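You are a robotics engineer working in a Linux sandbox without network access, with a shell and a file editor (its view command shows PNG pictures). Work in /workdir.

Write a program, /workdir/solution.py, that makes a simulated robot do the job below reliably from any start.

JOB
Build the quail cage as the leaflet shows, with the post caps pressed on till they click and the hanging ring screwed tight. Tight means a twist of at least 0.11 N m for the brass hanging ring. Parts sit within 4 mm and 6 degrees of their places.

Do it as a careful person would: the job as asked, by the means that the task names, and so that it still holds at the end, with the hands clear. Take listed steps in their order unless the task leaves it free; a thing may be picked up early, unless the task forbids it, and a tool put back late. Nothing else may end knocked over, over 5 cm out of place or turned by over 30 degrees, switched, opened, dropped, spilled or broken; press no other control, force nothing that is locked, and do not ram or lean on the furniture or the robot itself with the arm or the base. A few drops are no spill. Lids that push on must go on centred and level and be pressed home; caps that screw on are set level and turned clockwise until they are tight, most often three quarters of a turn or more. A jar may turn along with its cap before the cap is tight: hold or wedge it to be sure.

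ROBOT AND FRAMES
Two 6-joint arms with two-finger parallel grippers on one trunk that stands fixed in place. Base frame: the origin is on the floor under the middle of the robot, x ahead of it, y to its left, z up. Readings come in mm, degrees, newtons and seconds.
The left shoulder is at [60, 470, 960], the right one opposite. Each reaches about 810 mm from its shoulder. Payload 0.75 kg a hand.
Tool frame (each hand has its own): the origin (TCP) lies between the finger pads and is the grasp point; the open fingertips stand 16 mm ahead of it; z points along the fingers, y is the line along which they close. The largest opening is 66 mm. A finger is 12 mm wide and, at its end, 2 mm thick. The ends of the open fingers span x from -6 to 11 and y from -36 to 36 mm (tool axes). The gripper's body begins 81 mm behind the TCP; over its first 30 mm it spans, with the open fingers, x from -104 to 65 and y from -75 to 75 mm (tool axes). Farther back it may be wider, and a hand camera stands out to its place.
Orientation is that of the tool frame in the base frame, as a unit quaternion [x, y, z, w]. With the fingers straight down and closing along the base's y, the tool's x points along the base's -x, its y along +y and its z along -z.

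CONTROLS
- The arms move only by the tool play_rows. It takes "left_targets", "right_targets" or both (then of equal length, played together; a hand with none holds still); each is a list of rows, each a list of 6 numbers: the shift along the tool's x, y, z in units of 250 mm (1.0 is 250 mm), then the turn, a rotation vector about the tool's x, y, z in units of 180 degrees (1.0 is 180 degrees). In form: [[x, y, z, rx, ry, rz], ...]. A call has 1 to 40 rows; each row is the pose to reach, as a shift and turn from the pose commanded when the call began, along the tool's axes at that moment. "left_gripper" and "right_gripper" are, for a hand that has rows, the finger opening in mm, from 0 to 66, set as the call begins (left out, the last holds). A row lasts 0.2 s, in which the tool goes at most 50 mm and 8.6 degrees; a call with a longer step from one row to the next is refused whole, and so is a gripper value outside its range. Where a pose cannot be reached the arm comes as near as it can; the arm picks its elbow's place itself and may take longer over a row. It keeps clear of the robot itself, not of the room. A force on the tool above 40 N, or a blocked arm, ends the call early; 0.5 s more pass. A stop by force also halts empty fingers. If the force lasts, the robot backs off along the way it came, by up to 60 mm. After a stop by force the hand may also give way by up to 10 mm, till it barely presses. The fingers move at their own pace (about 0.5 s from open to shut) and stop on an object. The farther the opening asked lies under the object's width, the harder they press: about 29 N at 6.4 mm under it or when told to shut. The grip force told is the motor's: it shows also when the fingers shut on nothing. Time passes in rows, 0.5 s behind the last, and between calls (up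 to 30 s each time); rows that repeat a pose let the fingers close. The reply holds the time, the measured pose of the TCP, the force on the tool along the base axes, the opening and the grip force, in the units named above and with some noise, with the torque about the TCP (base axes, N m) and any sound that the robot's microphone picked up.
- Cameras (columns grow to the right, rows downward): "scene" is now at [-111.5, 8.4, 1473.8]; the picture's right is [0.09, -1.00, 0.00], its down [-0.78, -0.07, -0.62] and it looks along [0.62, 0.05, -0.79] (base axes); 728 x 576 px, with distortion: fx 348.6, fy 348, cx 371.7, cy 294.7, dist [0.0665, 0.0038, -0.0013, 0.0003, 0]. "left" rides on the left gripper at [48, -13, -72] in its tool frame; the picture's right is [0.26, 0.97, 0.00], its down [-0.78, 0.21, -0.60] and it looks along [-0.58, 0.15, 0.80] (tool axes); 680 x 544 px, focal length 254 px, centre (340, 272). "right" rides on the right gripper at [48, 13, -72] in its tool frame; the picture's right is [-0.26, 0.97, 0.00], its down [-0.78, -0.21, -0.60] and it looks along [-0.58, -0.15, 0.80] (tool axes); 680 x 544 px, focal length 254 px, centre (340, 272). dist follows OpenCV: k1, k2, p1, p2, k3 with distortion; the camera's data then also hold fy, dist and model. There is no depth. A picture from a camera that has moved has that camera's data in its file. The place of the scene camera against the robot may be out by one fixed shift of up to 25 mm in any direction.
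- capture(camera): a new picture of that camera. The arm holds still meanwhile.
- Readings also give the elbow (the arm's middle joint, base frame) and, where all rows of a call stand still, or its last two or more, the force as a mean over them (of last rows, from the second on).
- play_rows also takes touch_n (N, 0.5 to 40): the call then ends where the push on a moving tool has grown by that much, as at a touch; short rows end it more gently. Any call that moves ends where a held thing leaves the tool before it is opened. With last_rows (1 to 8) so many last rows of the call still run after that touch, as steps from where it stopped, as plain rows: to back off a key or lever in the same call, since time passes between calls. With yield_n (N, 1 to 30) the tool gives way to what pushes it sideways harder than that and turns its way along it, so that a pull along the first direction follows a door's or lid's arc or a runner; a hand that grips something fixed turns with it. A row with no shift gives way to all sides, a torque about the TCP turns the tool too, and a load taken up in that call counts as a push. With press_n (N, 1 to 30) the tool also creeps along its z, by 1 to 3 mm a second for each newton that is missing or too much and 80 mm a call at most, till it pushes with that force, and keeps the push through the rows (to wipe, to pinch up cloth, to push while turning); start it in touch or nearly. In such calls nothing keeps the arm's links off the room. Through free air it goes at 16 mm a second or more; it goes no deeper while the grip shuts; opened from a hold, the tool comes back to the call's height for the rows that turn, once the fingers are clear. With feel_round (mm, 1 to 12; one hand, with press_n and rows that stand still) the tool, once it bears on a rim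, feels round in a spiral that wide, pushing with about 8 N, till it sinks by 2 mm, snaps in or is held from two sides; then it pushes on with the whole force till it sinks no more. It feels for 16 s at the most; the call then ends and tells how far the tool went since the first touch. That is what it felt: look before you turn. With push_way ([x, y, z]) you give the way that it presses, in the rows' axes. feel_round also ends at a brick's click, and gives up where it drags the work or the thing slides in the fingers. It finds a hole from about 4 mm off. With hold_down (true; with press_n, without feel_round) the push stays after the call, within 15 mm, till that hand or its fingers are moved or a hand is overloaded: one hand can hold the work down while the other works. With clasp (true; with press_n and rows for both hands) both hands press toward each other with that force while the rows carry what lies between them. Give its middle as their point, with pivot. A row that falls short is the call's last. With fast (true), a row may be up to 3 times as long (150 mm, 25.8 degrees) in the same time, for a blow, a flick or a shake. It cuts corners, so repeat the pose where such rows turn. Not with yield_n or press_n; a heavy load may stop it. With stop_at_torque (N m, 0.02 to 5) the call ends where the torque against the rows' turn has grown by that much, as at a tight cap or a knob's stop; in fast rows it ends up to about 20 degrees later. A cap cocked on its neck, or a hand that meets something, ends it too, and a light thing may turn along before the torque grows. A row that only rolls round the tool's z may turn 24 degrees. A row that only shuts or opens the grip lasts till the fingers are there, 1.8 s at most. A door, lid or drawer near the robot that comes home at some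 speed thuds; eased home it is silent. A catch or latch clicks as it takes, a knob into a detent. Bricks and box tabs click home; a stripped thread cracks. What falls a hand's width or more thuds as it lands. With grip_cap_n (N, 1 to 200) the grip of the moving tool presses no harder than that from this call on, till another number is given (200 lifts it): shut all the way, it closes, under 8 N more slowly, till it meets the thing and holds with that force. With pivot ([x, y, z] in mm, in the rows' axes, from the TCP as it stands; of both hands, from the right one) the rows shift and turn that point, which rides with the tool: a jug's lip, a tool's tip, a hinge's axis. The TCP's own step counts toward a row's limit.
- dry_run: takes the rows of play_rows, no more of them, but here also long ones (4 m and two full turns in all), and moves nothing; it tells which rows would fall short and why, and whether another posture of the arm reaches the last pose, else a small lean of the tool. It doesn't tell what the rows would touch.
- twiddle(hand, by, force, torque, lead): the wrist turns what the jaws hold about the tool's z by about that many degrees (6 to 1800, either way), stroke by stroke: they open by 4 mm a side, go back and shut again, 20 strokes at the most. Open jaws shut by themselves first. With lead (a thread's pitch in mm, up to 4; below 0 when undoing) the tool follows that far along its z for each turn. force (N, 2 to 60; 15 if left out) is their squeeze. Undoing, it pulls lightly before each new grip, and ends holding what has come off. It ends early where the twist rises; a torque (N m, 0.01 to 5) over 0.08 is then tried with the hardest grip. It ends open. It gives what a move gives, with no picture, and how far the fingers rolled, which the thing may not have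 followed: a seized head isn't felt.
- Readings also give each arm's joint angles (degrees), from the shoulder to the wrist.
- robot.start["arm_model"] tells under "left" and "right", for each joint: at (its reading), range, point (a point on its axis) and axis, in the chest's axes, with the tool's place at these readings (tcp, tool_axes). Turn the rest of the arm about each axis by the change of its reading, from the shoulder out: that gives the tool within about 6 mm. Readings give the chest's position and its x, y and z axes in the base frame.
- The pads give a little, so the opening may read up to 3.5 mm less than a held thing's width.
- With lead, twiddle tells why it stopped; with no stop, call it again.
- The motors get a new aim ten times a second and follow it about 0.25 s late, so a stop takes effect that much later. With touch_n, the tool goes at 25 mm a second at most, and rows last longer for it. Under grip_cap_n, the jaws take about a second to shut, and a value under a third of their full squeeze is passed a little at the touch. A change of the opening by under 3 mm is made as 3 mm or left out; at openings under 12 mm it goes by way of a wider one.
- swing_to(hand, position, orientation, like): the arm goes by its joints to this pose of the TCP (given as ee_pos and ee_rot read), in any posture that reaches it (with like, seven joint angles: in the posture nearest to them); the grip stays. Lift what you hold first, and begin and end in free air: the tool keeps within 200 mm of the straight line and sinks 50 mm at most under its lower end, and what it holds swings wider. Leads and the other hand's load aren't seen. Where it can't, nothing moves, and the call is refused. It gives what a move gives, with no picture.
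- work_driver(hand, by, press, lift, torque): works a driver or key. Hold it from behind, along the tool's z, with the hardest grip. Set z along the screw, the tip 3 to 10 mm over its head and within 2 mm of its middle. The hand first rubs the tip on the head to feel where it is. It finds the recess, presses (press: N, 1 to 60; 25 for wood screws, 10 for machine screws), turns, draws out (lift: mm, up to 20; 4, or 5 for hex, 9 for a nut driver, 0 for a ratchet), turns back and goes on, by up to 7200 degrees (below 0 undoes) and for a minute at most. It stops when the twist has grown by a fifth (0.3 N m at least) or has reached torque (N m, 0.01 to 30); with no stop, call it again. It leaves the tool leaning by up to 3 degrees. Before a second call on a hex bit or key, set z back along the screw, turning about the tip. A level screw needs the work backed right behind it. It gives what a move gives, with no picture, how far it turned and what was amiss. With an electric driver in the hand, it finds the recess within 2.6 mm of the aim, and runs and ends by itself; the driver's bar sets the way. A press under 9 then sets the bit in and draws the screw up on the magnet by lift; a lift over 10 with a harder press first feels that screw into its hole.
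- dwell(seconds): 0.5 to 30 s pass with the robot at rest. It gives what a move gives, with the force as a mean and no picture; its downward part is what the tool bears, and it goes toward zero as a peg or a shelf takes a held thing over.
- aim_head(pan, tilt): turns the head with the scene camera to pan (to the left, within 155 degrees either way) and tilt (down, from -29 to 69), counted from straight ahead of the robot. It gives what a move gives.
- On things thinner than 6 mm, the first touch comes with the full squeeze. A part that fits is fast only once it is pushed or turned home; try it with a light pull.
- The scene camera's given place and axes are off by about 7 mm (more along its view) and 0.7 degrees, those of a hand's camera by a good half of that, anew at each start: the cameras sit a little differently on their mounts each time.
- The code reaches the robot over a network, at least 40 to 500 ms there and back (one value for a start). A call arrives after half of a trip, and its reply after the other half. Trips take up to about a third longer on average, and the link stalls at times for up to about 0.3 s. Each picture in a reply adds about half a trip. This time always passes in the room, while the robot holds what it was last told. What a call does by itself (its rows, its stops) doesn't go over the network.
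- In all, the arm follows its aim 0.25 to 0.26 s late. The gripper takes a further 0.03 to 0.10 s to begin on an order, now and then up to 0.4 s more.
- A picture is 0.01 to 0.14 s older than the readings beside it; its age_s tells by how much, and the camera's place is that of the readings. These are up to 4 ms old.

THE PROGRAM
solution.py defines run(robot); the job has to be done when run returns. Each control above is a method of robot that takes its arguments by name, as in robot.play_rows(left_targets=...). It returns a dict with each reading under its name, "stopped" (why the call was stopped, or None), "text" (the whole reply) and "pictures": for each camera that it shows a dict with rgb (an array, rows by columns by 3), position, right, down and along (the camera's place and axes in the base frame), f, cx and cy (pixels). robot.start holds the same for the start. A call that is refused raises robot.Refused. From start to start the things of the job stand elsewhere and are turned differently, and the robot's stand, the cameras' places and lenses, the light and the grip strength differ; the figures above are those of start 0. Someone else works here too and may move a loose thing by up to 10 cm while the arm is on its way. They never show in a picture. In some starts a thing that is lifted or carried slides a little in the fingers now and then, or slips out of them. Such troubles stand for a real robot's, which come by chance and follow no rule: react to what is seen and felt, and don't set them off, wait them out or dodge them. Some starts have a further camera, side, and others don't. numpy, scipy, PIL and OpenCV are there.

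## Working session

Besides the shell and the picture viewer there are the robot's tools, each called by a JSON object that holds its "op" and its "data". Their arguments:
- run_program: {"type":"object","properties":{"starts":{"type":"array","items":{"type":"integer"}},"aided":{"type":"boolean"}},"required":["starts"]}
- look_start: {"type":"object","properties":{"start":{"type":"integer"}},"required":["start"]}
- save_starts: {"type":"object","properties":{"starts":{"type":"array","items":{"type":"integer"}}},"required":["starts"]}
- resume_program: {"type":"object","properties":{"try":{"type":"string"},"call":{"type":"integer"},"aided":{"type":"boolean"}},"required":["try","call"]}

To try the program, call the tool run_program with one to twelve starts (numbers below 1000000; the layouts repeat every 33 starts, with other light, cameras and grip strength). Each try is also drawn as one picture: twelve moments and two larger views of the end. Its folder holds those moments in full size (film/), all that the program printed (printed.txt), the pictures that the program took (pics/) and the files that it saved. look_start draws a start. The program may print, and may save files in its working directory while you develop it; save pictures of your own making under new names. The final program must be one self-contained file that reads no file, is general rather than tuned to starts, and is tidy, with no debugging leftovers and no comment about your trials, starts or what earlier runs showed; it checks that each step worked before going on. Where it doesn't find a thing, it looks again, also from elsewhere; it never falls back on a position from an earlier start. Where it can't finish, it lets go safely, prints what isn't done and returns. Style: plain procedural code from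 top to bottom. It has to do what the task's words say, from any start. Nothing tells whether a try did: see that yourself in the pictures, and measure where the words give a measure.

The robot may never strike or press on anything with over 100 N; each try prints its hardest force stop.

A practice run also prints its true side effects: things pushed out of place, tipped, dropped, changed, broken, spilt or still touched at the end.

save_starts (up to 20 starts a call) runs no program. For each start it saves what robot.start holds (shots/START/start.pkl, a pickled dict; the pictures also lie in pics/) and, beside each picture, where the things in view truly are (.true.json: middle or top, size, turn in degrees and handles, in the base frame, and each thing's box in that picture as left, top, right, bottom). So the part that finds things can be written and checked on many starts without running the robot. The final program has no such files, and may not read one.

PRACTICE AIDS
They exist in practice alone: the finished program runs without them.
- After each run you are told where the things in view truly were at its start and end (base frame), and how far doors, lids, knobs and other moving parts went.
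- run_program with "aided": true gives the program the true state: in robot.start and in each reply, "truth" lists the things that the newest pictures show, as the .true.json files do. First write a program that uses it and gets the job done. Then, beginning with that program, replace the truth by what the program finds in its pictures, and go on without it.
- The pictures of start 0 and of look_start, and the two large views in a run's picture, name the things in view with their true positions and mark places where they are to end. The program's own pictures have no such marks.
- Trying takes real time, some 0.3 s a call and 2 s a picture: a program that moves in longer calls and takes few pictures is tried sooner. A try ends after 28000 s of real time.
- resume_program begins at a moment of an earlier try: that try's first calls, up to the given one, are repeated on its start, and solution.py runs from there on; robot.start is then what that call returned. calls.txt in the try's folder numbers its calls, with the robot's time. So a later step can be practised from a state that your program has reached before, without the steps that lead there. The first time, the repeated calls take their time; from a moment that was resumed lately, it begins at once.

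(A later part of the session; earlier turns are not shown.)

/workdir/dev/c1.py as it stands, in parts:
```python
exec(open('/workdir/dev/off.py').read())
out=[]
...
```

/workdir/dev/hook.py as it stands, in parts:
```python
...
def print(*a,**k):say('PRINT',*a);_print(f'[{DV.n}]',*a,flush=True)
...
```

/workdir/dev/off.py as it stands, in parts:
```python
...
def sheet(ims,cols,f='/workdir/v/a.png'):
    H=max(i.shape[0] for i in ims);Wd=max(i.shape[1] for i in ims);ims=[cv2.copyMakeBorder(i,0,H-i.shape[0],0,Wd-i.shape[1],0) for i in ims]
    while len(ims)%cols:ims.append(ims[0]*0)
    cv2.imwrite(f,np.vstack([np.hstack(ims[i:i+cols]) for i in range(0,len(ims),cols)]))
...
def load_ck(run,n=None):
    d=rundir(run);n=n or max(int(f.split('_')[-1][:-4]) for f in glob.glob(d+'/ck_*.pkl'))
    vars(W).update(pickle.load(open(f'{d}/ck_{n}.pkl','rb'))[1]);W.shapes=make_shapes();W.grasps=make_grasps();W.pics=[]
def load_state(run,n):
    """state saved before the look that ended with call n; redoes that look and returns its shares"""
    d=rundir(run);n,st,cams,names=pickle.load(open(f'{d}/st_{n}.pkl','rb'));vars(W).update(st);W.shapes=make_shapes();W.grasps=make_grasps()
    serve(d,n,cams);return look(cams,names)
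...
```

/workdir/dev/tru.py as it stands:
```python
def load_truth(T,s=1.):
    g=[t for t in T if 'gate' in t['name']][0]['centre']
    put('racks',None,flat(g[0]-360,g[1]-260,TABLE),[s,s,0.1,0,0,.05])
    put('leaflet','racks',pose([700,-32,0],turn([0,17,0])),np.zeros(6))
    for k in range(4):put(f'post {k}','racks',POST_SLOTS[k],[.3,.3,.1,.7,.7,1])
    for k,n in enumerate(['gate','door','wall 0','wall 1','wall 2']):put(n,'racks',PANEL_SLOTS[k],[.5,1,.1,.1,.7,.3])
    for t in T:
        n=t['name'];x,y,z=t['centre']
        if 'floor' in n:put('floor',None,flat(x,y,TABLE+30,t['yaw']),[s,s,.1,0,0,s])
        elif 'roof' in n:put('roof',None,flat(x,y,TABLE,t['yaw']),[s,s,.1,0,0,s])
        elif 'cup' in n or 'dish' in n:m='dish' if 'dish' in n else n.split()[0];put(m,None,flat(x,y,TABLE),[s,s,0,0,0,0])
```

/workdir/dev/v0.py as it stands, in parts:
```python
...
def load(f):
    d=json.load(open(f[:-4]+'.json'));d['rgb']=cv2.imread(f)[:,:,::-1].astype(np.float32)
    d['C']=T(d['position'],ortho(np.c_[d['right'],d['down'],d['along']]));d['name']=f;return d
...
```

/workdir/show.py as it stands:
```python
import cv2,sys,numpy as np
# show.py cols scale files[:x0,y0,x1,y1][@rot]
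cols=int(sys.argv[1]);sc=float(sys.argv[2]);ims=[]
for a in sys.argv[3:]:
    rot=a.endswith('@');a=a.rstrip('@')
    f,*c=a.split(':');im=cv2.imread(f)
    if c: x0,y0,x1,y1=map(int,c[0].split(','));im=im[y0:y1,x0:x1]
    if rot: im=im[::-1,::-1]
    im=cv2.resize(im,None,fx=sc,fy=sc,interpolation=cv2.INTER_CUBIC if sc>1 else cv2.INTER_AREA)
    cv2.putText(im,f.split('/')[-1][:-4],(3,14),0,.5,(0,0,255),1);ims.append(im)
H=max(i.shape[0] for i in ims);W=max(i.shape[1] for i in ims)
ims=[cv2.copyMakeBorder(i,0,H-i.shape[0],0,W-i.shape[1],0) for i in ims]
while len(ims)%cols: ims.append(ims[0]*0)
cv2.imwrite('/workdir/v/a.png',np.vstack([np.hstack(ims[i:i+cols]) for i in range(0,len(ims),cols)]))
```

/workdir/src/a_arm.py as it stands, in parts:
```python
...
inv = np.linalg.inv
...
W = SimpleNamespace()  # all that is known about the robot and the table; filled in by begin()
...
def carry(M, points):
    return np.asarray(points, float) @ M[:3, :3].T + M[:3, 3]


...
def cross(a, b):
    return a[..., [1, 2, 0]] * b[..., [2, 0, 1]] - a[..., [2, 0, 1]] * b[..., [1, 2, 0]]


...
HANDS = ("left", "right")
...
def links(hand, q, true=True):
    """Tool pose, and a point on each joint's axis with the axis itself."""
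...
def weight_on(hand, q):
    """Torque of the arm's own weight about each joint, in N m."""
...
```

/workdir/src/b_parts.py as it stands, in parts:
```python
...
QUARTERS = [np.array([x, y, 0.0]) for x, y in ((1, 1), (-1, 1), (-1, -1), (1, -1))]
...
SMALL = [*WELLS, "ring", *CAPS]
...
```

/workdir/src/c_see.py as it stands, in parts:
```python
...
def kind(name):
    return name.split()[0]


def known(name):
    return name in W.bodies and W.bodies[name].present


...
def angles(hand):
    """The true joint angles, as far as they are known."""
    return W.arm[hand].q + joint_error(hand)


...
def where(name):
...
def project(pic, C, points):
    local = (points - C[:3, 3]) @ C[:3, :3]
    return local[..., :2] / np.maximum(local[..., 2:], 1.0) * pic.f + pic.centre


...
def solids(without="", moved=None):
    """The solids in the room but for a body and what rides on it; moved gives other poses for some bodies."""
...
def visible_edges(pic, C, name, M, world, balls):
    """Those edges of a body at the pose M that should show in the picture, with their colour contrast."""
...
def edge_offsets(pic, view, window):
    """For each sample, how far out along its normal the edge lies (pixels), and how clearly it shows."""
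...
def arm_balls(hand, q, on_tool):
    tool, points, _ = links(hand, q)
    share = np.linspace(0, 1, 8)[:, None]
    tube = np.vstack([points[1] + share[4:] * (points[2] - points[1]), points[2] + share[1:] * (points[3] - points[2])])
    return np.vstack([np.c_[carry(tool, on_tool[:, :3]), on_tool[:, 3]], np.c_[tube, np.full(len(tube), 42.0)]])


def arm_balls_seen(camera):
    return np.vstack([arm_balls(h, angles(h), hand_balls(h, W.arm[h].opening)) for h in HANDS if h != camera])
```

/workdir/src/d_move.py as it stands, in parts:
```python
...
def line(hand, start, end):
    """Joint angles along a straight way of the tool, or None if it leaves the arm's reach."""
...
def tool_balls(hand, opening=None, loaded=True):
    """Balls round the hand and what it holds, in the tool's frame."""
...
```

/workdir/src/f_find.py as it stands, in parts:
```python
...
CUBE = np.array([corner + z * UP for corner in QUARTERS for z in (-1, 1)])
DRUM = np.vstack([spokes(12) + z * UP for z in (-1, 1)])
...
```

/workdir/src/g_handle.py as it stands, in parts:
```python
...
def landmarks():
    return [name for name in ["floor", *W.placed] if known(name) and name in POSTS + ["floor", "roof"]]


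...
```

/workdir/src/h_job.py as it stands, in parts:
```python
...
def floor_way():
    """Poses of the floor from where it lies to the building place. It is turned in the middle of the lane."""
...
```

View /workdir/v/a.png

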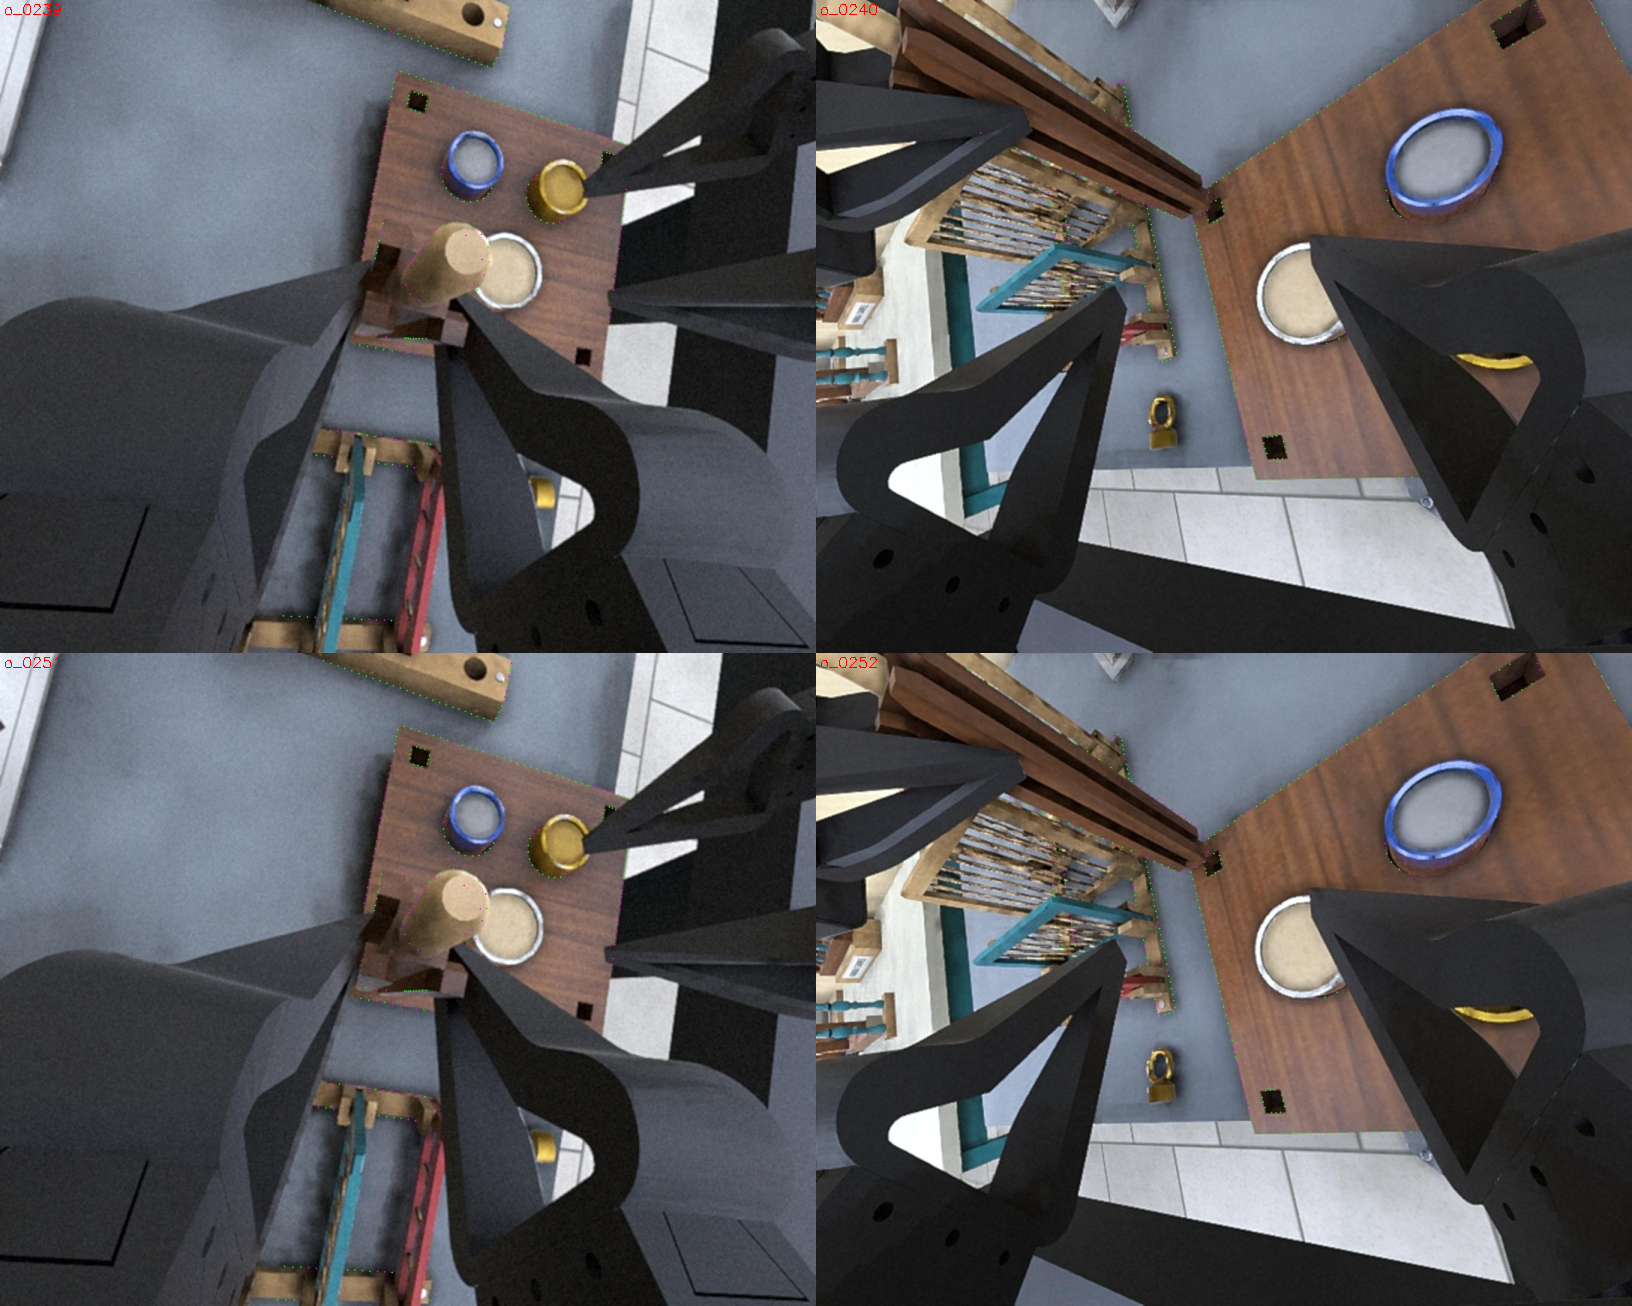

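```bash
cd /workdir; cat > dev/g1.py <<'E'
exec(open('/workdir/dev/off.py').read())
run=sys.argv[1];ims=[]
def wire(pic,name,im,u0,sc,size,col=(255,255,0)):
    C=where(pic.eye);h=carry(where(name),W.shapes[kind(name)].hull)
    for u in project(pic,C,h):cv2.circle(im,tuple(((u-u0)*sc+size/2).astype(int).tolist()),0,col,-1)
def crop2(pic,names,m,R=45,size=500,w=True):
    C=where(pic.eye);u0=project(pic,C,m);r=pic.f*R/max((m-C[:3,3])@C[:3,2],30);sc=size/2/r
    im=cv2.warpAffine(np.clip(pic.rgb*1.3,0,255).astype(np.uint8)[:,:,::-1].copy(),np.array([[sc,0,size/2-sc*u0[0]],[0,sc,size/2-sc*u0[1]]]),(size,size),flags=cv2.INTER_CUBIC)
    for name in names:
      if w and name==names[0]:wire(pic,name,im,u0,sc,size)
      v=visible_edges(pic,C,name,where(name),solids(),arm_balls_seen(pic.camera))
      if len(v.u):
        o,c=edge_offsets(pic,v,1.)
        for u,ok in zip(v.u,(c>0)&(abs(o)<1)):cv2.circle(im,tuple(((u-u0)*sc+size/2).astype(int).tolist()),2,(0,255,0) if ok else (255,0,255),-1)
    return im
if __name__=='__main__':
  name=sys.argv[2].replace('_',' ');pt=eval(sys.argv[3]);R=float(sys.argv[4])
  for a in sys.argv[5:]:
    n,k=(a.split(':')+['-1'])[:2]
    print(n,load_state(run,int(n)))
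    ims.append(crop2(W.pics[int(k)],[name]+[x for x in landmarks() if x!=name],carry(where(name),pt),R))
  sheet(ims,min(3,len(ims)))
E
python3 dev/g1.py 010_start0 post_0 0,0,20 60 237 240 252 287 290 301
```

```text
237 {'racks': np.float64(0.7613636363636364), 'floor': np.float64(0.8809523809523809), 'post 0': np.float64(0.5714285714285714)}
240 {'racks': np.float64(0.7386363636363636), 'floor': np.float64(0.8833333333333333), 'post 0': np.float64(0.6808510638297872)}
252 {'racks': np.float64(0.6973684210526315), 'floor': np.float64(0.8833333333333333), 'post 0': np.float64(0.5777777777777777)}
287 {'racks': np.float64(0.7058823529411765), 'floor': np.float64(0.9126984126984127), 'post 0': np.float64(0.6976744186046512)}
290 {'racks': np.float64(0.8024691358024691), 'floor': np.float64(0.8974358974358975), 'post 0': np.float64(0.7021276595744681)}
301 {'racks': np.float64(0.7901234567901234), 'floor': np.float64(0.8813559322033898), 'post 0': np.float64(0.6304347826086957)}
```

View /workdir/v/a.png

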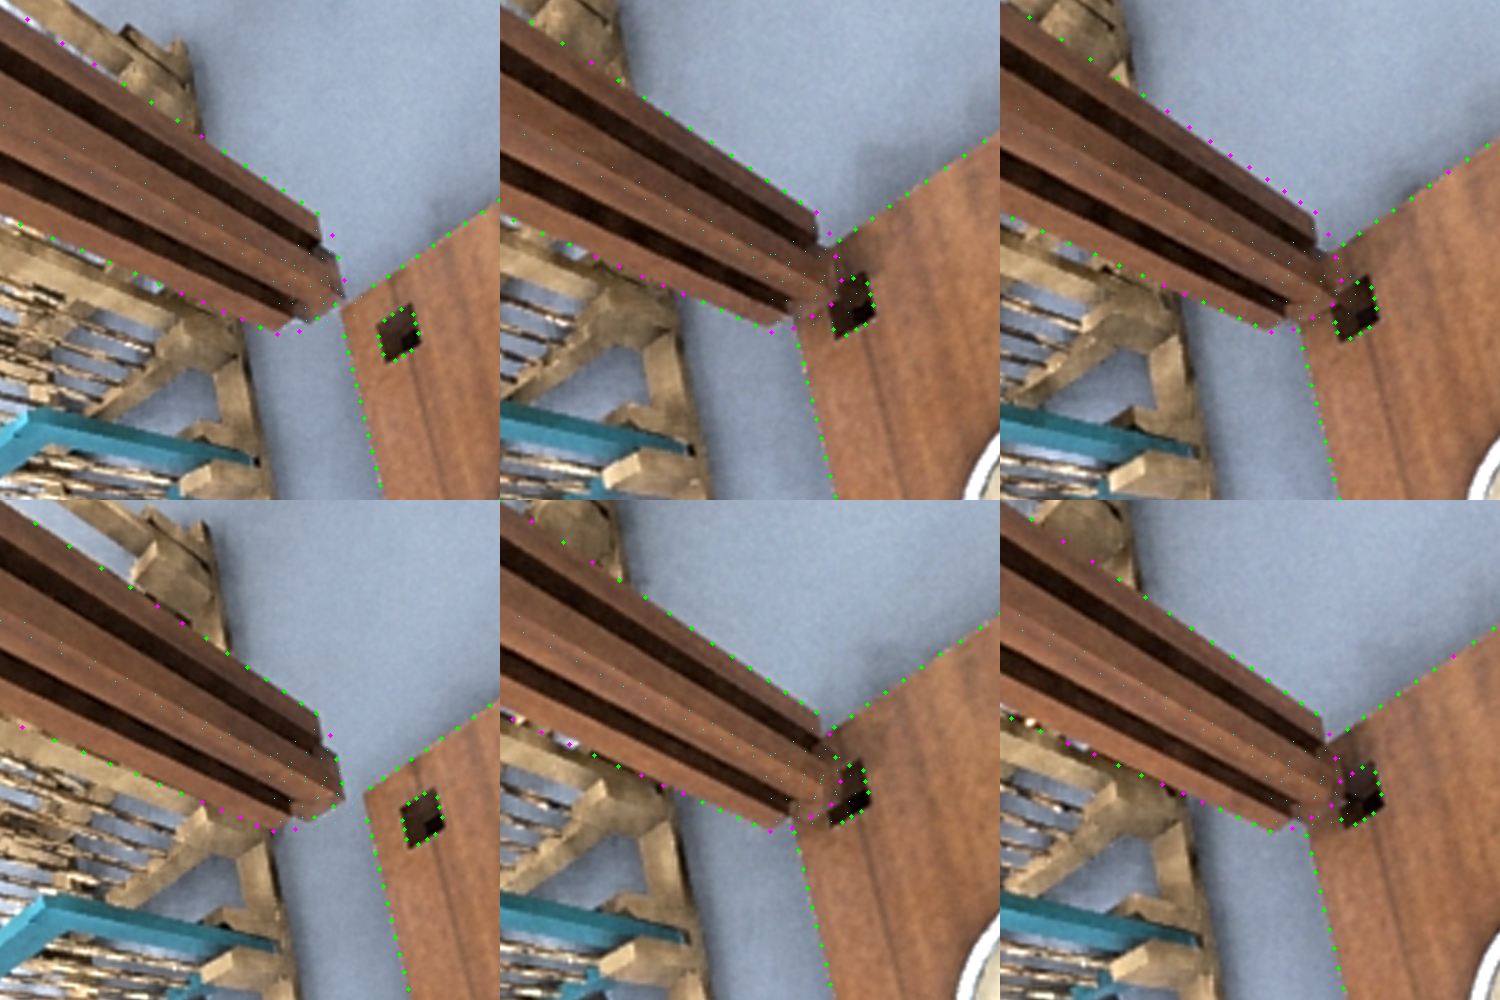

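```bash
cd /workdir/runs/010_start0; awk -F'[][ ]' '$2>=300' log.txt | cut -c1-150 | grep -E "look|lowered" | head -50; for s in 2 6 19; do echo == $s; cat ../010_start$s/log.txt | cut -c1-190 | grep -v "^\[[0-9]* [0-9]*s\]   [lr] \[" | grep -v CK | tail -42 | head -34; done
```

```text
[301 456s] look lr racks=79 floor=88 post0=63 post 0:[ 0.8  1.8 -0.3  0.9 -0.2  0.1]
[309 466s]   lowered to 3.8
[313 469s] look lr racks=77 floor=87 post0=51
[320 478s]   lowered to 13.3
[324 480s] look lr racks=81 floor=86 post0=52
[330 488s]   lowered to 13.0
[333 491s] look l racks=77 floor=51 post0=34
[336 493s] look lr racks=74 floor=85 post0=46
[339 495s] look lr racks=78 floor=86 post0=44
[347 505s]   lowered to 9.8
[351 508s] look lr racks=73 floor=85 post0=54 post 0:[ 0.5  2.1  0.7  1.  -0.   0. ]
[358 517s]   lowered to 10.7
[362 519s] look lr racks=80 floor=85 post0=51 post 0:[ 0.7  1.8 -0.1  0.6  0.2  0.1]
[368 527s]   lowered to 10.7
[372 530s] look lr racks=87 floor=86 post0=36
[379 538s]   lowered to 15.0
[382 542s] look l racks=80 floor=55 post0=62
[385 543s] look lr racks=73 floor=88 post0=71
[388 546s] look lr racks=74 floor=87 post0=69
[393 552s]   lowered to 15.5
[397 554s] look lr racks=79 floor=85 post0=61
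[404 563s]   lowered to 15.9
[408 565s] look lr racks=74 floor=85 post0=51 post 0:[ 0.6  2.   0.5  0.5  0.2 -0. ]
[412 570s]   lowered to 15.8
[416 573s] look lr racks=76 floor=85 post0=50 post 0:[ 0.7  1.8 -0.1  1.   0.1  0.2]
[421 579s]   lowered to 15.9
== 2
[81 161s] look l racks=66 floor=90 yellow=71
[88 170s]   fingers 0 40.6 32.9
[90 172s] look l racks=62 floor=91 yellow=69
[92 175s] look l racks=45 floor=77 yellow=69
[95 179s]   lowered to 0.6
[96 180s]   fingers 55.0 54.6 0.0
[98 182s] look l racks=40 floor=79 yellow=55 yellow:[-2.4  1.   0.   0.  -0.  -0. ]
[98 182s] plan cap 2 None
[98 182s] plan cap 2 None
[98 182s] PRINT Trying again: no grasp brings the cap 2 to its place
[99 184s]   fingers 66 65.5 0.0
[100 185s]   fingers 66 65.9 0.0
[100 185s] plan cap 2 None
[100 185s] plan cap 2 None
[100 185s] PRINT Trying again: no grasp brings the cap 2 to its place
[100 185s] plan cap 2 None
[100 185s] plan cap 2 None
[100 185s] PRINT Trying again: no grasp brings the cap 2 to its place
[100 185s] plan cap 2 None
[100 185s] plan cap 2 None
[100 185s] Traceback (most recent call last):
  File "solution.py", line 1925, in run
    dev_run(robot)
    ~~~~~~~^^^^^^^
  File "solution.py", line 1939, in dev_run
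    make_room();attempt(draw_floor);W.placed.append('floor')
    ~~~~~~~~~^^
  File "solution.py", line 1801, in make_room
    attempt(clear_away, name, hands.get(name))
    ~~~~~~~^^^^^^^^^^^^^^^^^^^^^^^^^^^^^^^^^^^
  File "solution.py", line 1883, in g
    r=f(*a,**k)
  File "solution.py", line 1828, in attempt
    return step(*arguments)
== 6
[66 113s]   lowered to 5.1
[69 116s]   lowered to 5.2
[70 118s] PRINT Trying again: the blue does not go into its place
[72 119s] look l racks=77 blue=72 blue:[-3.2  1.6 -0.5 -0.4  0.2  0.1]
[74 122s] look l racks=70 blue=70 blue:[-1.6  1.3  0.7 -0.7 -0.6  0. ]
[78 127s]   lowered to -0.2
[79 128s]   fingers 55.0 55.2 0.0
[81 130s] look l racks=74 blue=50 blue:[-2.9  0.4 -0.  -0.  -0.1 -0. ]
[81 130s] plan ring None
[81 130s] plan ring None
[81 130s] PRINT Trying again: no grasp brings the ring to its place
[82 132s]   fingers 66 66.0 0.1
[82 132s] plan ring None
[82 132s] plan ring None
[82 132s] PRINT Trying again: no grasp brings the ring to its place
[82 132s] plan ring None
[82 132s] plan ring None
[82 132s] PRINT Trying again: no grasp brings the ring to its place
[82 132s] plan ring None
[82 132s] plan ring None
[82 132s] Traceback (most recent call last):
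  File "solution.py", line 1925, in run
    dev_run(robot)
    ~~~~~~~^^^^^^^
  File "solution.py", line 1939, in dev_run
    make_room();attempt(draw_floor);W.placed.append('floor')
    ~~~~~~~~~^^
  File "solution.py", line 1801, in make_room
    attempt(clear_away, name, hands.get(name))
    ~~~~~~~^^^^^^^^^^^^^^^^^^^^^^^^^^^^^^^^^^^
  File "solution.py", line 1883, in g
    r=f(*a,**k)
  File "solution.py", line 1828, in attempt
    return step(*arguments)
== 19
    bring(job, choice)
    ~~~~~^^^^^^^^^^^^^
  File "solution.py", line 1462, in bring
    fetch(job, choice)
    ~~~~~^^^^^^^^^^^^^
  File "solution.py", line 1396, in fetch
    take(name, hand, grasp)
    ~~~~^^^^^^^^^^^^^^^^^^^
  File "solution.py", line 1373, in take
    raise Trouble(f"the fingers missed the {name}")
<run_path>.Trouble: the fingers missed the cap 3

During handling of the above exception, another exception occurred:

Traceback (most recent call last):
  File "solution.py", line 1925, in run
    dev_run(robot)
    ~~~~~~~^^^^^^^
  File "solution.py", line 1939, in dev_run
    make_room();attempt(draw_floor);W.placed.append('floor')
    ~~~~~~~~~^^
  File "solution.py", line 1801, in make_room
    attempt(clear_away, name, hands.get(name))
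    ~~~~~~~^^^^^^^^^^^^^^^^^^^^^^^^^^^^^^^^^^^
  File "solution.py", line 1883, in g
    r=f(*a,**k)
  File "solution.py", line 1827, in attempt
    recover()
    ~~~~~~~^^
  File "solution.py", line 1815, in recover
    slide(hand, lifted(where(hand), 25) if arm.held else where(hand) @ pose([0, 0, -30]), free=False)
    ~~~~~^^^^^^^^^^^^^^^^^^^^^^^^^^^^^^^^^^^^^^^^^^^^^^^^^^^^^^^^^^^^^^^^^^^^^^^^^^^^^^^^^^^^^^^^^^^^
  File "solution.py", line 807, in slide
    drive(hand, path, pace, opening, free)
```

```bash
cd /workdir/runs; awk -F'[][ ]' '$2>=301 && $2<=312' 010_start0/log.txt | cut -c1-150; echo; grep "^\[" 010_start19/log.txt | cut -c1-220 | awk -F'[][ ]' '$2<=24 || $2>=96' | grep -v "CK" | grep -v "^\[[0-9] " | head -80
```

```text
[301 456s] look lr racks=79 floor=88 post0=63 post 0:[ 0.8  1.8 -0.3  0.9 -0.2  0.1]
[302 458s]   l [430.7 193.5 899.3] err [ 1.8 -0.7  1.   0.1 -0.4  0.2] F [2.4, -1.6, 4.0] 
[303 459s]   l [430.7 193.5 899.3] err [-0.1  0.   0.1 -0.  -0.   0.1] F [2.3, -2.0, 3.0] 
[304 460s]   l [430.7 193.5 896.8] err [ 0.8 -0.1 -0.3 -0.2 -0.2  0.2] F [1.6, -0.7, 3.4] 
[305 461s]   l [430.7 193.5 894.3] err [ 0.3  0.3 -0.2  0.1  0.   0.1] F [-0.1, 1.8, 1.5] c
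[306 462s]   l [430.7 193.5 891.8] err [-1.   0.7  0.4  0.1  0.1 -0. ] F [3.9, 0.4, 3.8] c
[307 463s]   l [430.7 193.5 888.8] err [-1.  -0.5  1.4 -0.   0.2  0.1] F [0.3, 0.1, 4.1] c
[308 465s]   l [429.7 193.1 884.3] err [-0.  -0.   2.  -0.1 -0.1  0.1] F [3.6, -0.3, 4.2] c
[309 466s]   l [429.9 192.9 879.8] err [ 0.3 -0.1  4.2 -0.3  0.1  0.4] F [0.0, 1.5, 8.3] c
[309 466s]   lowered to 3.8
[310 468s]   l [430.7 193.5 906.3] err [-2.  -0.  -8.   0.2  1.2  0. ] F [1.3, -3.2, -14.0] c
[311 469s]   l [430.7 193.5 901.3] err [ 0.2  1.2  3.1 -0.1 -0.4  0. ] F [10.1, -2.4, -1.0] 

[10 27s] look r racks=81 floor=76 gate=66 door=58 wall0=74 wall1=82 wall2=85 dish=80
[10 27s]   discover right blue[292. 195. 733.] yellow[321. 117. 733.] ring[286. 339. 748.] scans blu72 yel85 yel35 rin34 rin52
[11 30s]   l [ 155.1 -171.   910.8] err [-0.2  0.4 -0.6 -0.1 -0.3 -0.1] F [2.5, 19.7, -0.3] 
[12 30s] look l racks=85 floor=82 roof=83 post0=79 post1=57 cap0=80 cap1=98 cap2=88 cap3=77
[13 35s]   r [ 327.4   95.2 1012.8] err [ 0.   1.1 -0.9 -0.1  0.   0.2] F [10.9, 17.9, 3.6] 
[14 35s] look r racks=63 floor=54 roof=94 post0=63 post1=85 post2=89 gate=58 door=56 wall0=76 wall1=70 wall2=80 dish=100 blue=77 yellow=74 ring=68 cap0=100 cap1=88 cap2=68 cap3=81
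[17 50s]   l [359.3 421.2 996.7] err [-1.3 -0.1 -0.7 -0.4 -0.   0.3] F [-0.4, -1.5, 2.1] 
[18 50s] look l racks=75 floor=67 gate=67 door=59 wall0=77 wall1=79 wall2=59 blue=36 yellow=36 ring=62
[19 55s]   r [ 452.9 -363.9  902.7] err [ 0.2 -1.6 -1.7 -0.  -0.1 -0.1] F [13.5, 2.8, -3.2] 
[20 55s] look r racks=88 roof=81 post0=87 cap0=86 cap1=59 cap2=77
[20 55s] left [ 1.7  -1.12  0.62 -4.85  0.16  2.71] [11.66 -0.96 -1.73  0.55  0.23  0.  ] [-2.48  2.51 -1.24 -0.11 -0.24 -0.09]
[20 55s] right [-0.17  0.29 -0.4   0.1  -1.52  0.61] [ 2.94  2.96 -0.98  0.29 -0.02  0.  ] [ 4.91  0.6  -3.38  0.21  0.67  0.19]
[20 55s] racks [ 9.76 43.92] floor [544.66  51.33] 36 site [347.76  90.  ] 0
[20 55s] plan dish ('right', 0.53, 'tilt', 0, 'w', 56.0, array([ 0.,  0., 24.]), 'drop', 0)
[22 62s]   r [303.3 -38.5 810.5] err [-0.7  2.6  2.1  0.7 -0.5  0.5] F [-3.2, -7.1, 4.0] 
[23 62s] look r floor=73 dish=67
[24 64s]   r [302.1 -39.2 787.6] err [-1.1 -3.6 -2.9 -0.8  0.3 -0. ] F [-2.4, -4.5, 3.9] 
[96 184s]   r [312.1 -61.7 757. ] err [ 1.1  1.5  1.6  0.2 -0.1 -0.2] F [-7.7, -10.3, 4.0] 
[97 185s]   r [312.1 -61.7 754. ] err [ 0.7 -0.3  0.4  0.2 -0.1 -0. ] F [2.2, 3.2, 5.1] c
[97 185s]   lowered to -0.1
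[98 187s]   fingers 33.5 33.1 0.1
[99 190s]   r [314.2 -65.5 799.2] err [ 2.3 -0.1  0.9  0.2 -0.   0.2] F [-0.8, -1.3, -7.0] 
[100 190s] look r cap3=69
[100 190s] plan cap 3 ('left', 1.49, 'tilt', 72, 'w', 20.5, array([ 0.,  0., 12.]), 'drop', 0)
[102 196s]   l [305.9 -48.5 798.4] err [58.3 48.4 24.8  0.6 -0.9  4.1] F [-4.2, 15.9, 6.9] 
[103 196s] look l racks=100 floor=63 cap3=97
[104 199s]   l [308.5 -53.6 776.1] err [79.7 57.  37.   0.2 -1.9  4.8] F [0.6, 32.7, 17.2] 
[105 199s] look l racks=91 floor=57 cap3=100
[106 203s]   l [309.  -55.  770.3] err [75.8 56.2 20.5  0.7 -1.1  5.8] F [5.8, 23.3, 7.4] 
[107 206s]   l [309.  -55.  770.3] err [57.4 50.7 14.1  1.4  0.2  6.2] F [-3.3, 20.9, 2.0] 
[108 209s]   l [310.7 -58.6 754.8] err [69.3 50.  26.1  0.1 -0.6  6.9] F [-1.1, 24.9, 13.1] 
[109 212s]   l [310.7 -58.6 754.8] err [74.2 56.3 19.5 -0.   0.3 10.2] F [5.6, 23.9, 6.2] 
[110 215s]   l [310.7 -58.6 754.8] err [75.4 56.9 17.9  0.7  0.1  9.2] F [5.7, 24.5, 5.0] 
[111 218s]   l [310.7 -58.6 754.8] err [72.8 60.7 12.3  1.1  0.6  9.4] F [4.7, 26.2, 4.2] 
[112 220s]   fingers 0 0.0 24.5
[112 220s] PRINT Trying again: the fingers missed the cap 3
[113 221s]   fingers 14.0 13.9 0.0
[114 222s]   fingers 47.1 47.1 0.0
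[114 222s] plan cap 3 ('left', 1.5, 'tilt', 72, 'w', 20.5, array([ 0.,  0., 12.]), 'drop', 0)
[115 224s]   l [306.  -48.4 798.4] err [ 75.2  52.1 -30.1   2.3   1.3   9.4] F [18.8, 6.4, -9.5] 
[116 224s] look l racks=92 floor=24
[116 224s]   discover left scans
[116 224s] PRINT Trying again: the cap 3 is not where it was
[117 226s]   fingers 51.9 52.0 0.0
[118 227s]   fingers 61.1 61.0 0.0
[119 231s]   l [363.2 122.6 974.8] err [43.  35.1 11.4 -1.5 -1.1  4. ] F [9.7, -6.8, 0.2] 
[120 231s] look l racks=77 floor=44 roof=100 post0=93 post2=83 post3=86 door=64 wall0=58 wall1=66 wall2=69 dish=92
[120 231s]   discover left cap 3[317. -71. 743.] scans cap55
[120 231s] plan cap 3 ('left', 1.51, 'tilt', 72, 'w', 20.5, array([ 0.,  0., 12.]), 'drop', 0)
[121 235s]   l [308.7 -50.  798.4] err [83.1 40.3 32.2 -2.3 -2.6  6.1] F [-0.8, 26.6, 16.8] 
[122 235s] look l racks=100 floor=54 cap3=60 cap 3:[-0.4  0.5 -0.  -0.  -0.   1.7]
[123 238s]   l [310.  -54.9 776.1] err [92.8 43.3 27.9 -1.9 -2.4  6.3] F [4.0, 28.8, 13.6] 
[124 238s] look l racks=97 floor=25 cap3=68
[125 242s]   l [310.5 -55.7 770.2] err [91.7 44.2 18.9 -1.7 -1.9  7.2] F [3.2, 28.5, 9.0] 
[126 245s]   l [310.5 -55.7 770.2] err [113.3  66.2   9.4  -0.2  -1.6   9.6] F [6.6, 32.6, 3.6] 
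[127 249s]   l [312.2 -59.3 754.7] err [116.3  62.2  23.3  -1.7  -2.1   9.7] F [3.3, 28.1, 9.2] 
[128 253s]   l [312.2 -59.3 754.7] err [114.3  66.5  17.   -0.7  -1.7   9.6] F [4.1, 28.7, 5.0] 
[129 256s]   l [312.2 -59.3 754.7] err [113.2  68.8   9.    0.1  -1.2   9.7] F [2.0, 29.3, 1.3] 
[130 260s]   l [312.2 -59.3 754.7] err [114.8  66.6  17.3  -0.7  -1.8   9.5] F [4.7, 27.4, 6.1] 
[131 262s]   fingers 0 0.0 25.8
[131 262s] PRINT Trying again: the fingers missed the cap 3
[132 263s]   fingers 14.0 13.9 0.0
[133 263s] STOPPED play_rows stopped in row 4 (left hand): the force on the tool passed its limit at 40 N (the readings are from after the stop) (hand on the other arm); the commanded pose is now the measured one
[133 265s] Traceback (most recent call last):
[133 265s] PRINT END Trouble('the left arm was stopped: stopped in row 4 (left hand): the force on the tool passed its limit at 40 N (the readings are from after the stop) (hand on the other arm); the commanded pose is n
```

```bash
cd /workdir; cat > dev/map.py <<'E'
exec(open('/workdir/dev/off.py').read())
def plot(size=1.0,title=''):
    im=np.full((int(640*size),int(1300*size),3),235,np.uint8)
    P=lambda p:np.stack([(650-p[...,1])*size,(820-p[...,0])*size],-1).astype(np.int32)
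    w=solids()
    for k in np.argsort(w.middle[:,2]+w.half[:,2]):
        h=w.middle[k]+((DRUM if w.round[k] else CUBE)*w.half[k])@w.axes[k].T;c=cv2.convexHull(P(h))
        cv2.fillConvexPoly(im,c,tuple(map(int,w.colour[k][::-1])));cv2.polylines(im,[c],True,(0,0,0),1)
    for n in SMALL:
        if known(n):
            M=where(n);cv2.putText(im,n,tuple(P(M[:3,3]).tolist()),0,.45,(0,0,255));cv2.line(im,tuple(P(M[:3,3]).tolist()),tuple(P(carry(M,[0,0,45])).tolist()),(255,0,0),1)
    if hasattr(W,'site'):
        for M in floor_way()[1::2]+[W.site] if known('floor') else []:cv2.polylines(im,[P(carry(M,105*np.array(QUARTERS)))],True,(0,160,0),1)
    for h in HANDS:
        for b in arm_balls(h,angles(h),tool_balls(h)):cv2.circle(im,tuple(P(b[:3]).tolist()),int(b[3]*size),(150,150,150),1)
    cv2.putText(im,title,(5,15),0,.5,(0,0,0));return im
if __name__=='__main__':
    ims=[]
    for a in sys.argv[1:]:
        r,n=(a.split(':')+[0])[:2];load_ck(r,int(n));ims.append(plot(.7,a))
    sheet(ims,min(2,len(ims)))
E
python3 dev/map.py 010_start2 010_start6 010_start19:98 010_start19 2>&1 | tail -3; ls runs/010_start19/ck*
```

```text
                               ~~~~~~~^^^^^^^^^^
  File "<string>", line 49, in load_ck
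FileNotFoundError: [Errno 2] No such file or directory: '/workdir/runs/010_start19/ck_98.pkl'
runs/010_start19/ck_133.pkl
runs/010_start19/ck_20.pkl
runs/010_start19/ck_40.pkl
runs/010_start19/ck_60.pkl
runs/010_start19/ck_80.pkl
```

```bash
cd /workdir; cat > dev/k3.py <<'E'
exec(open('/workdir/dev/off.py').read())
import re
A=[];y=[]
for d in glob.glob('/workdir/runs/010_*'):
    F={int(m[1]):np.array(eval(m[2])) for l in open(d+'/log.txt') for m in [re.match(r'\[(\d+) .* F (\[.*\])',l)] if m}
    for n,hand,b,q,aim,way,free,held,want in pickle.load(open(d+'/log.pkl','rb')):
        if n not in F or abs(q-aim).max()>5 or held:continue
        tool,pts,ax=links(hand,q,False);J=np.vstack([cross(ax,tool[:3,3]-pts).T/1000,ax.T]);Ji=inv(J.T)
        if np.abs(Ji[:3]).max()>15:continue
        w=weight_on(hand,q)
        A.append(np.c_[Ji[:3]*(q-aim),Ji[:3]*w][:,[0,1,2,3,4,7,8,9,10]]);y.append(F[n])
A=np.vstack(A);y=np.concatenate(y);wt=np.ones(len(y))
for _ in range(10):
    x=np.linalg.lstsq(A*wt[:,None],y*wt,rcond=None)[0];r=y-A@x;wt=1/np.sqrt(1+(r/1)**2)
print(len(y),x,np.percentile(abs(r),[50,90]),np.percentile(abs(y),[50,90]),np.degrees(x[:5]),1/x[:5])
E
python3 dev/k3.py; python3 dev/map.py 010_start2 010_start6 010_start19:80 010_start19 2>&1 | tail -3
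```

```text
504 [ 0.8   1.74  2.04 -0.76  0.63 -0.26 -0.12  2.39  0.64] [1.39 5.43] [ 3.8 11.7] [ 45.95  99.69 116.91 -43.26  36.37] [ 1.25  0.57  0.49 -1.32  1.58]
```

View /workdir/v/a.png

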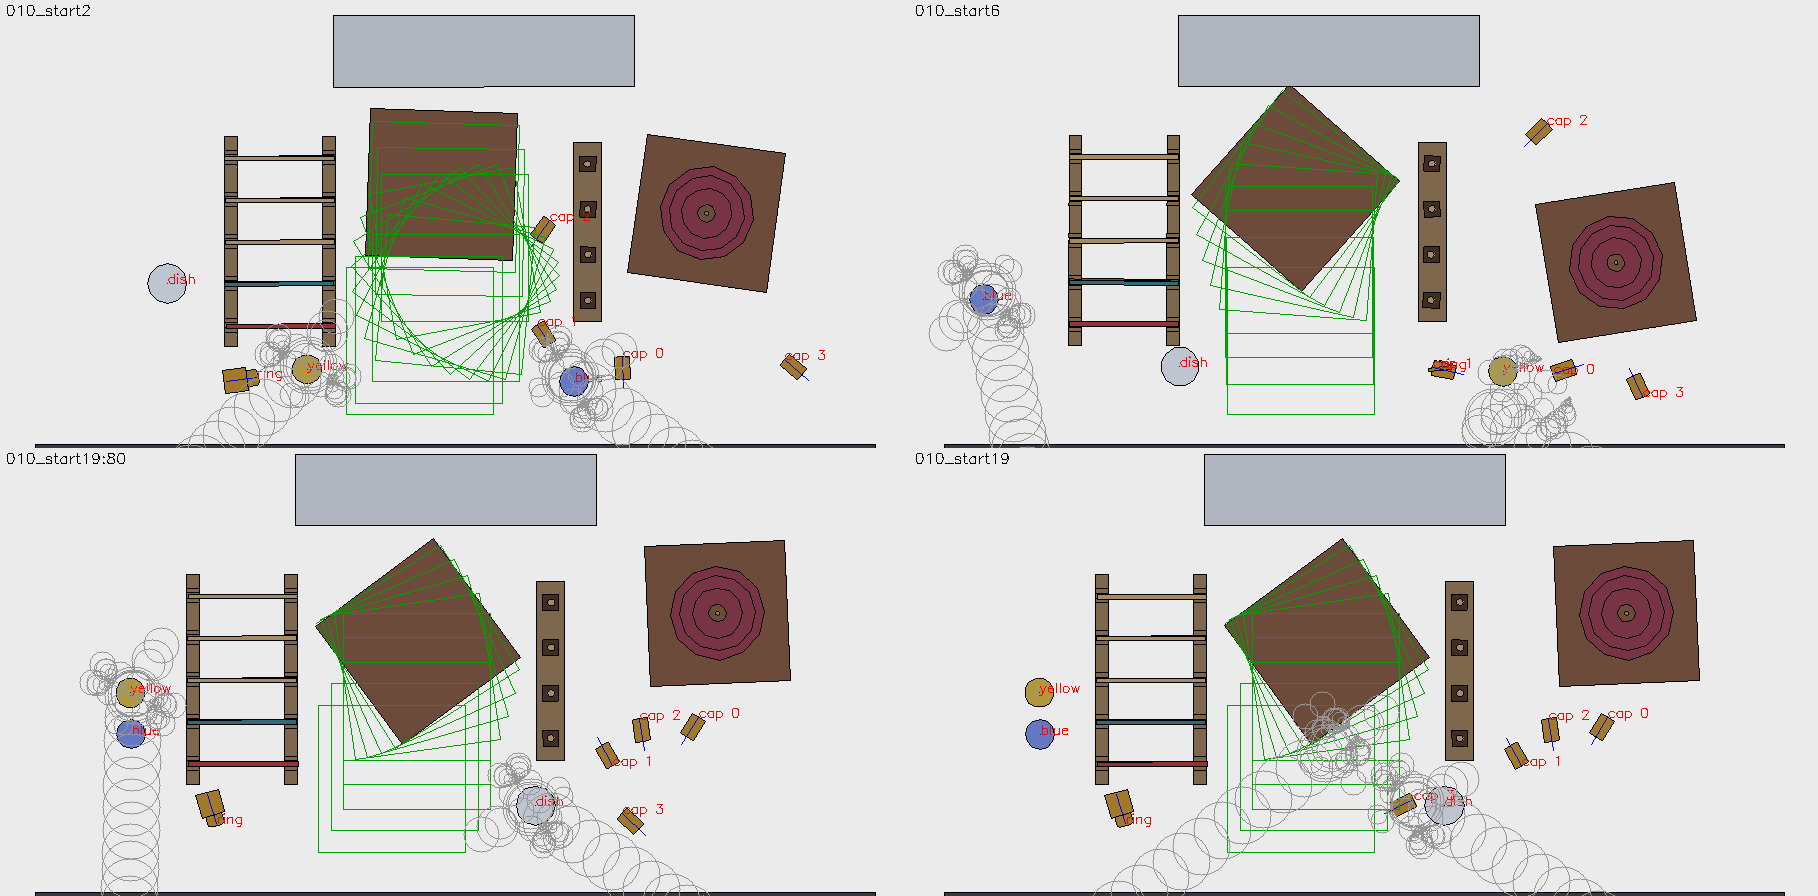

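```bash
cd /workdir/runs; grep "^\[" 010_start6/log.txt | cut -c1-200 | awk -F'[][ ]' '$2<=20 || ($2>=52 && $2<=80)' | grep -v "CK" | head -80; cd ..; python3 show.py 3 0.45 $(ls runs/010_start6/o_00[01]*.jpg | head -6)
```

```text
[1 1s]   anchor left [ 0.01  0.24  0.02  0.01 -0.06  0.  ]
[2 3s]   l [ 423.3  265.6 1040. ] err [-0.6  0.8  1.4 -0.1 -0.2 -0.1] F [-2.2, 0.5, -7.3] 
[3 5s]   l [ 330.  470. 1080.] err [ 0.9  1.1 -0.7 -0.1  0.2  0. ] F [7.8, -0.6, 7.0] 
[4 6s]   anchor right [ 0.02  0.24 -0.03  0.11  0.    0.  ]
[5 7s]   r [ 343.6  -83.9 1040. ] err [-0.2 -0.2  0.5 -0.2  0.1  0. ] F [-9.6, -13.6, -6.7] 
[6 11s]   r [ 330. -470. 1080.] err [ 3.6 -0.5 -2.7 -0.1  0.5  0.2] F [9.1, 0.9, 5.5] 
[7 11s]   discover scene roof[ 429. -351.  733.] scans roo83
[7 11s]   discover scene floor[536. 107. 763.] scans flo85
[8 16s]   l [302.2 -53.1 983.7] err [ 1.8 -0.7 -0.5 -0.4 -0.1 -0.2] F [-6.8, 13.5, -1.9] 
[9 16s] look l racks=93 roof=68 post0=61 post1=70 post2=0 gate=91 door=65 floor:[ 16.6 -12.2  -0.    0.   -0.   -0. ] roof:[ 16.2 -11.7  -0.   -0.   -0.   -0.1] post 0:[ 17.1 -12.2   0.   -1.9   0.3  
[9 16s]   discover left dish[356.  56. 733.] blue[345. 179. 733.] yellow[ 289. -200.  733.] ring[ 292. -109.  733.] cap 0[ 285. -275.  743.] cap 1[294. -99. 743.] scans dis87 dis42 dis13 dis11 blu65 y
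[10 21s]   r [ 322.8 -232.7  944.2] err [ 2.  -1.3  2.2  0.2  0.2 -0.1] F [1.2, -0.4, 5.5] 
[11 21s] look r racks=75 floor=73 roof=78 post0=77 wall0=65 wall1=67 wall2=84 dish=65 yellow=65 ring=17 cap0=52 cap1=74
[11 21s]   discover right cap 2[ 643. -263.  743.] cap 3[ 252. -399.  743.] scans cap62 cap82
[12 26s]   l [399.8 480.9 964.6] err [-0.4  2.5 -1.6 -0.2  0.2  0.2] F [9.8, 1.5, -0.4] 
[13 26s] look l racks=69 gate=55 door=65 wall0=42 wall1=22 wall2=23
[15 33s]   r [ 561.1 -251.6  917.4] err [ 0.1  1.2  2.   0.3 -0.4  0.3] F [-11.8, -6.6, -0.1] 
[16 33s] look r racks=79 floor=72 roof=61 post0=80 post1=74 post2=74 post3=70 gate=42 door=42 wall0=49 wall1=88 wall2=50 dish=93 blue=54 cap2=80
[17 38s]   l [343.  170.4 971.3] err [ 1.  -1.4  1.7 -0.1 -0.3  0.3] F [-8.3, 8.8, -4.5] 
[18 38s] look l racks=66 floor=69 post1=88 gate=75 door=52 wall0=83 wall1=78 wall2=88 dish=90 blue=68
[19 41s]   r [ 273.  -259.   981.9] err [-0.  -1.5  1.7 -0.2 -0.   0.2] F [6.8, 9.5, 0.3] 
[20 41s] look r racks=90 roof=77 post2=96 post3=97 yellow=74 ring=38 cap0=91 cap1=91 cap2=74 cap3=64
[20 41s] left [ 1.29 -0.76  1.23 -0.93 -0.82 -1.26] [ 2.4  -6.18 -3.05 -0.32  0.02  0.  ] [-1.73  0.3   0.35  0.47  0.25 -0.2 ]
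[20 41s] right [ 0.63 -0.4   0.72 -1.96 -0.39  0.75] [-2.32 -2.9   1.04 -0.25 -0.18  0.  ] [ 4.56  2.93 -6.42  0.28 -0.14 -0.14]
[20 41s] racks [-5.15 82.93] floor [550.07  96.83] -42 site [332.85  90.  ] 0
[20 41s] plan dish ('left', 0.66, 'tilt', 0, 'w', 56.0, array([ 0.,  0., 24.]), 'drop', 0)
[54 100s]   l [414.2 504.7 801.1] err [ 0.5 -0.8 -0.1 -0.  -0.2 -0.1] F [-8.7, -1.0, 2.9] 
[55 100s] look l racks=81 blue=72 blue:[-5.8  2.6 -2.1  0.6  1.4 -0.2]
[56 102s]   l [413.9 504.8 772.5] err [-0.4  1.   0.7 -0.1  0.  -0.1] F [0.8, -0.2, 10.4] 
[57 103s]   l [413.9 504.8 770. ] err [ 0.2  1.3  2.9 -0.1 -0.1 -0.1] F [-3.2, 0.9, 16.6] 
[57 103s]   lowered to 5.4
[58 104s]   l [413.9 504.8 779.5] err [ 1.9  0.2 -0.8  0.1 -0.4 -0.1] F [0.9, 0.7, -7.6] c
[59 106s]   l [413.9 504.8 772.5] err [ 1.7 -0.5  0.5  0.2 -0.8 -0.2] F [3.5, 2.4, 17.8] 
[60 107s]   l [413.9 504.8 772.5] err [ 1.9 -0.4  0.5  0.2 -0.6  0.3] F [-8.3, -0.9, 8.7] 
[61 108s]   l [413.9 504.8 772.5] err [ 2.  -0.3  0.5 -0.  -0.5  0.3] F [-7.8, 0.6, 9.8] 
[62 109s]   l [413.9 504.8 772.5] err [ 1.9 -0.2  0.5  0.  -0.4  0.3] F [2.9, -0.2, 9.7] 
[63 110s]   l [413.9 504.8 770. ] err [ 2.2 -0.1  2.7  0.  -0.6 -0. ] F [3.4, 0.4, 18.5] 
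[63 110s]   lowered to 5.2
[64 111s]   l [413.9 504.8 779.5] err [-2.9  1.  -0.  -0.1  0.5 -0. ] F [9.7, 0.1, -7.3] c
[65 112s]   l [413.9 504.8 772.5] err [-0.4  0.6  0.6  0.2  0.  -0.1] F [-10.8, 0.1, 13.7] 
[66 113s]   l [413.9 504.8 770. ] err [ 1.   0.7  2.6  0.2 -0.1 -0.1] F [-13.5, -0.1, 19.1] 
[66 113s]   lowered to 5.1
[67 114s]   l [413.9 504.8 779.5] err [-1.7 -1.2  1.   0.1  0.7 -0.2] F [7.4, 2.9, -6.9] c
[68 116s]   l [413.9 504.8 772.5] err [-0.3 -0.8  0.6 -0.   0.2 -0.2] F [-4.4, -0.4, 20.2] 
[69 116s]   l [413.9 504.8 770. ] err [ 0.8  0.1  2.7  0.  -0.1 -0. ] F [-0.9, -1.0, 20.5] 
[69 116s]   lowered to 5.2
[70 118s]   l [413.9 504.8 779.5] err [-5.4 -0.7  0.7 -0.1  0.7 -0. ] F [7.0, 0.5, -7.1] c
[70 118s] PRINT Trying again: the blue does not go into its place
[71 119s]   l [408.6 504.1 805.2] err [-1.8  0.9  0.3 -0.   0.6  0.1] F [-2.5, -0.5, -7.5] c
[72 119s] look l racks=77 blue=72 blue:[-3.2  1.6 -0.5 -0.4  0.2  0.1]
[73 122s]   l [394.  544.1 802.4] err [ 0.8  0.9  0.2  0.2 -0.5 -0.1] F [8.3, 1.8, -3.4] 
[74 122s] look l racks=70 blue=70 blue:[-1.6  1.3  0.7 -0.7 -0.6  0. ]
[75 124s]   l [394.1 543.9 772.7] err [-1.8 -0.9 -2.3 -0.4  0.3 -0.1] F [-8.6, -2.3, 2.8] 
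[76 125s]   l [394.1 543.9 772.7] err [-0.3 -0.6 -0.2  0.   0.1  0.1] F [-1.9, -0.4, -6.8] 
[77 126s]   l [394.1 543.9 770.2] err [ 1.1  0.5 -1.4  0.1 -0.1 -0.2] F [-5.6, -2.3, 2.8] 
[78 127s]   l [394.1 543.9 767.2] err [-0.3 -0.5  0.3 -0.2 -0.   0.3] F [3.1, -0.5, 3.4] c
[78 127s]   lowered to -0.2
[79 128s]   fingers 55.0 55.2 0.0
[80 130s]   l [394.7 542.9 811.6] err [ 0.5 -0.8  0.5 -0.1  0.   0.1] F [-1.9, -1.0, -7.9] 
```

```bash
cd /workdir; python3 show.py 3 0.45 runs/010_start6/o_0009.jpg runs/010_start6/o_0013.jpg runs/010_start6/o_0018.jpg runs/010_start6/o_0020.jpg runs/010_start6/o_0072.jpg runs/010_start6/o_0081.jpg; grep "^\[9 16s\]   disc" runs/010_start6/log.txt
```

```text
[9 16s]   discover left dish[356.  56. 733.] blue[345. 179. 733.] yellow[ 289. -200.  733.] ring[ 292. -109.  733.] cap 0[ 285. -275.  743.] cap 1[294. -99. 743.] scans dis87 dis42 dis13 dis11 blu65 yel78 yel41 yel41 rin32 rin34 rin41 cap43 cap75 cap73
```

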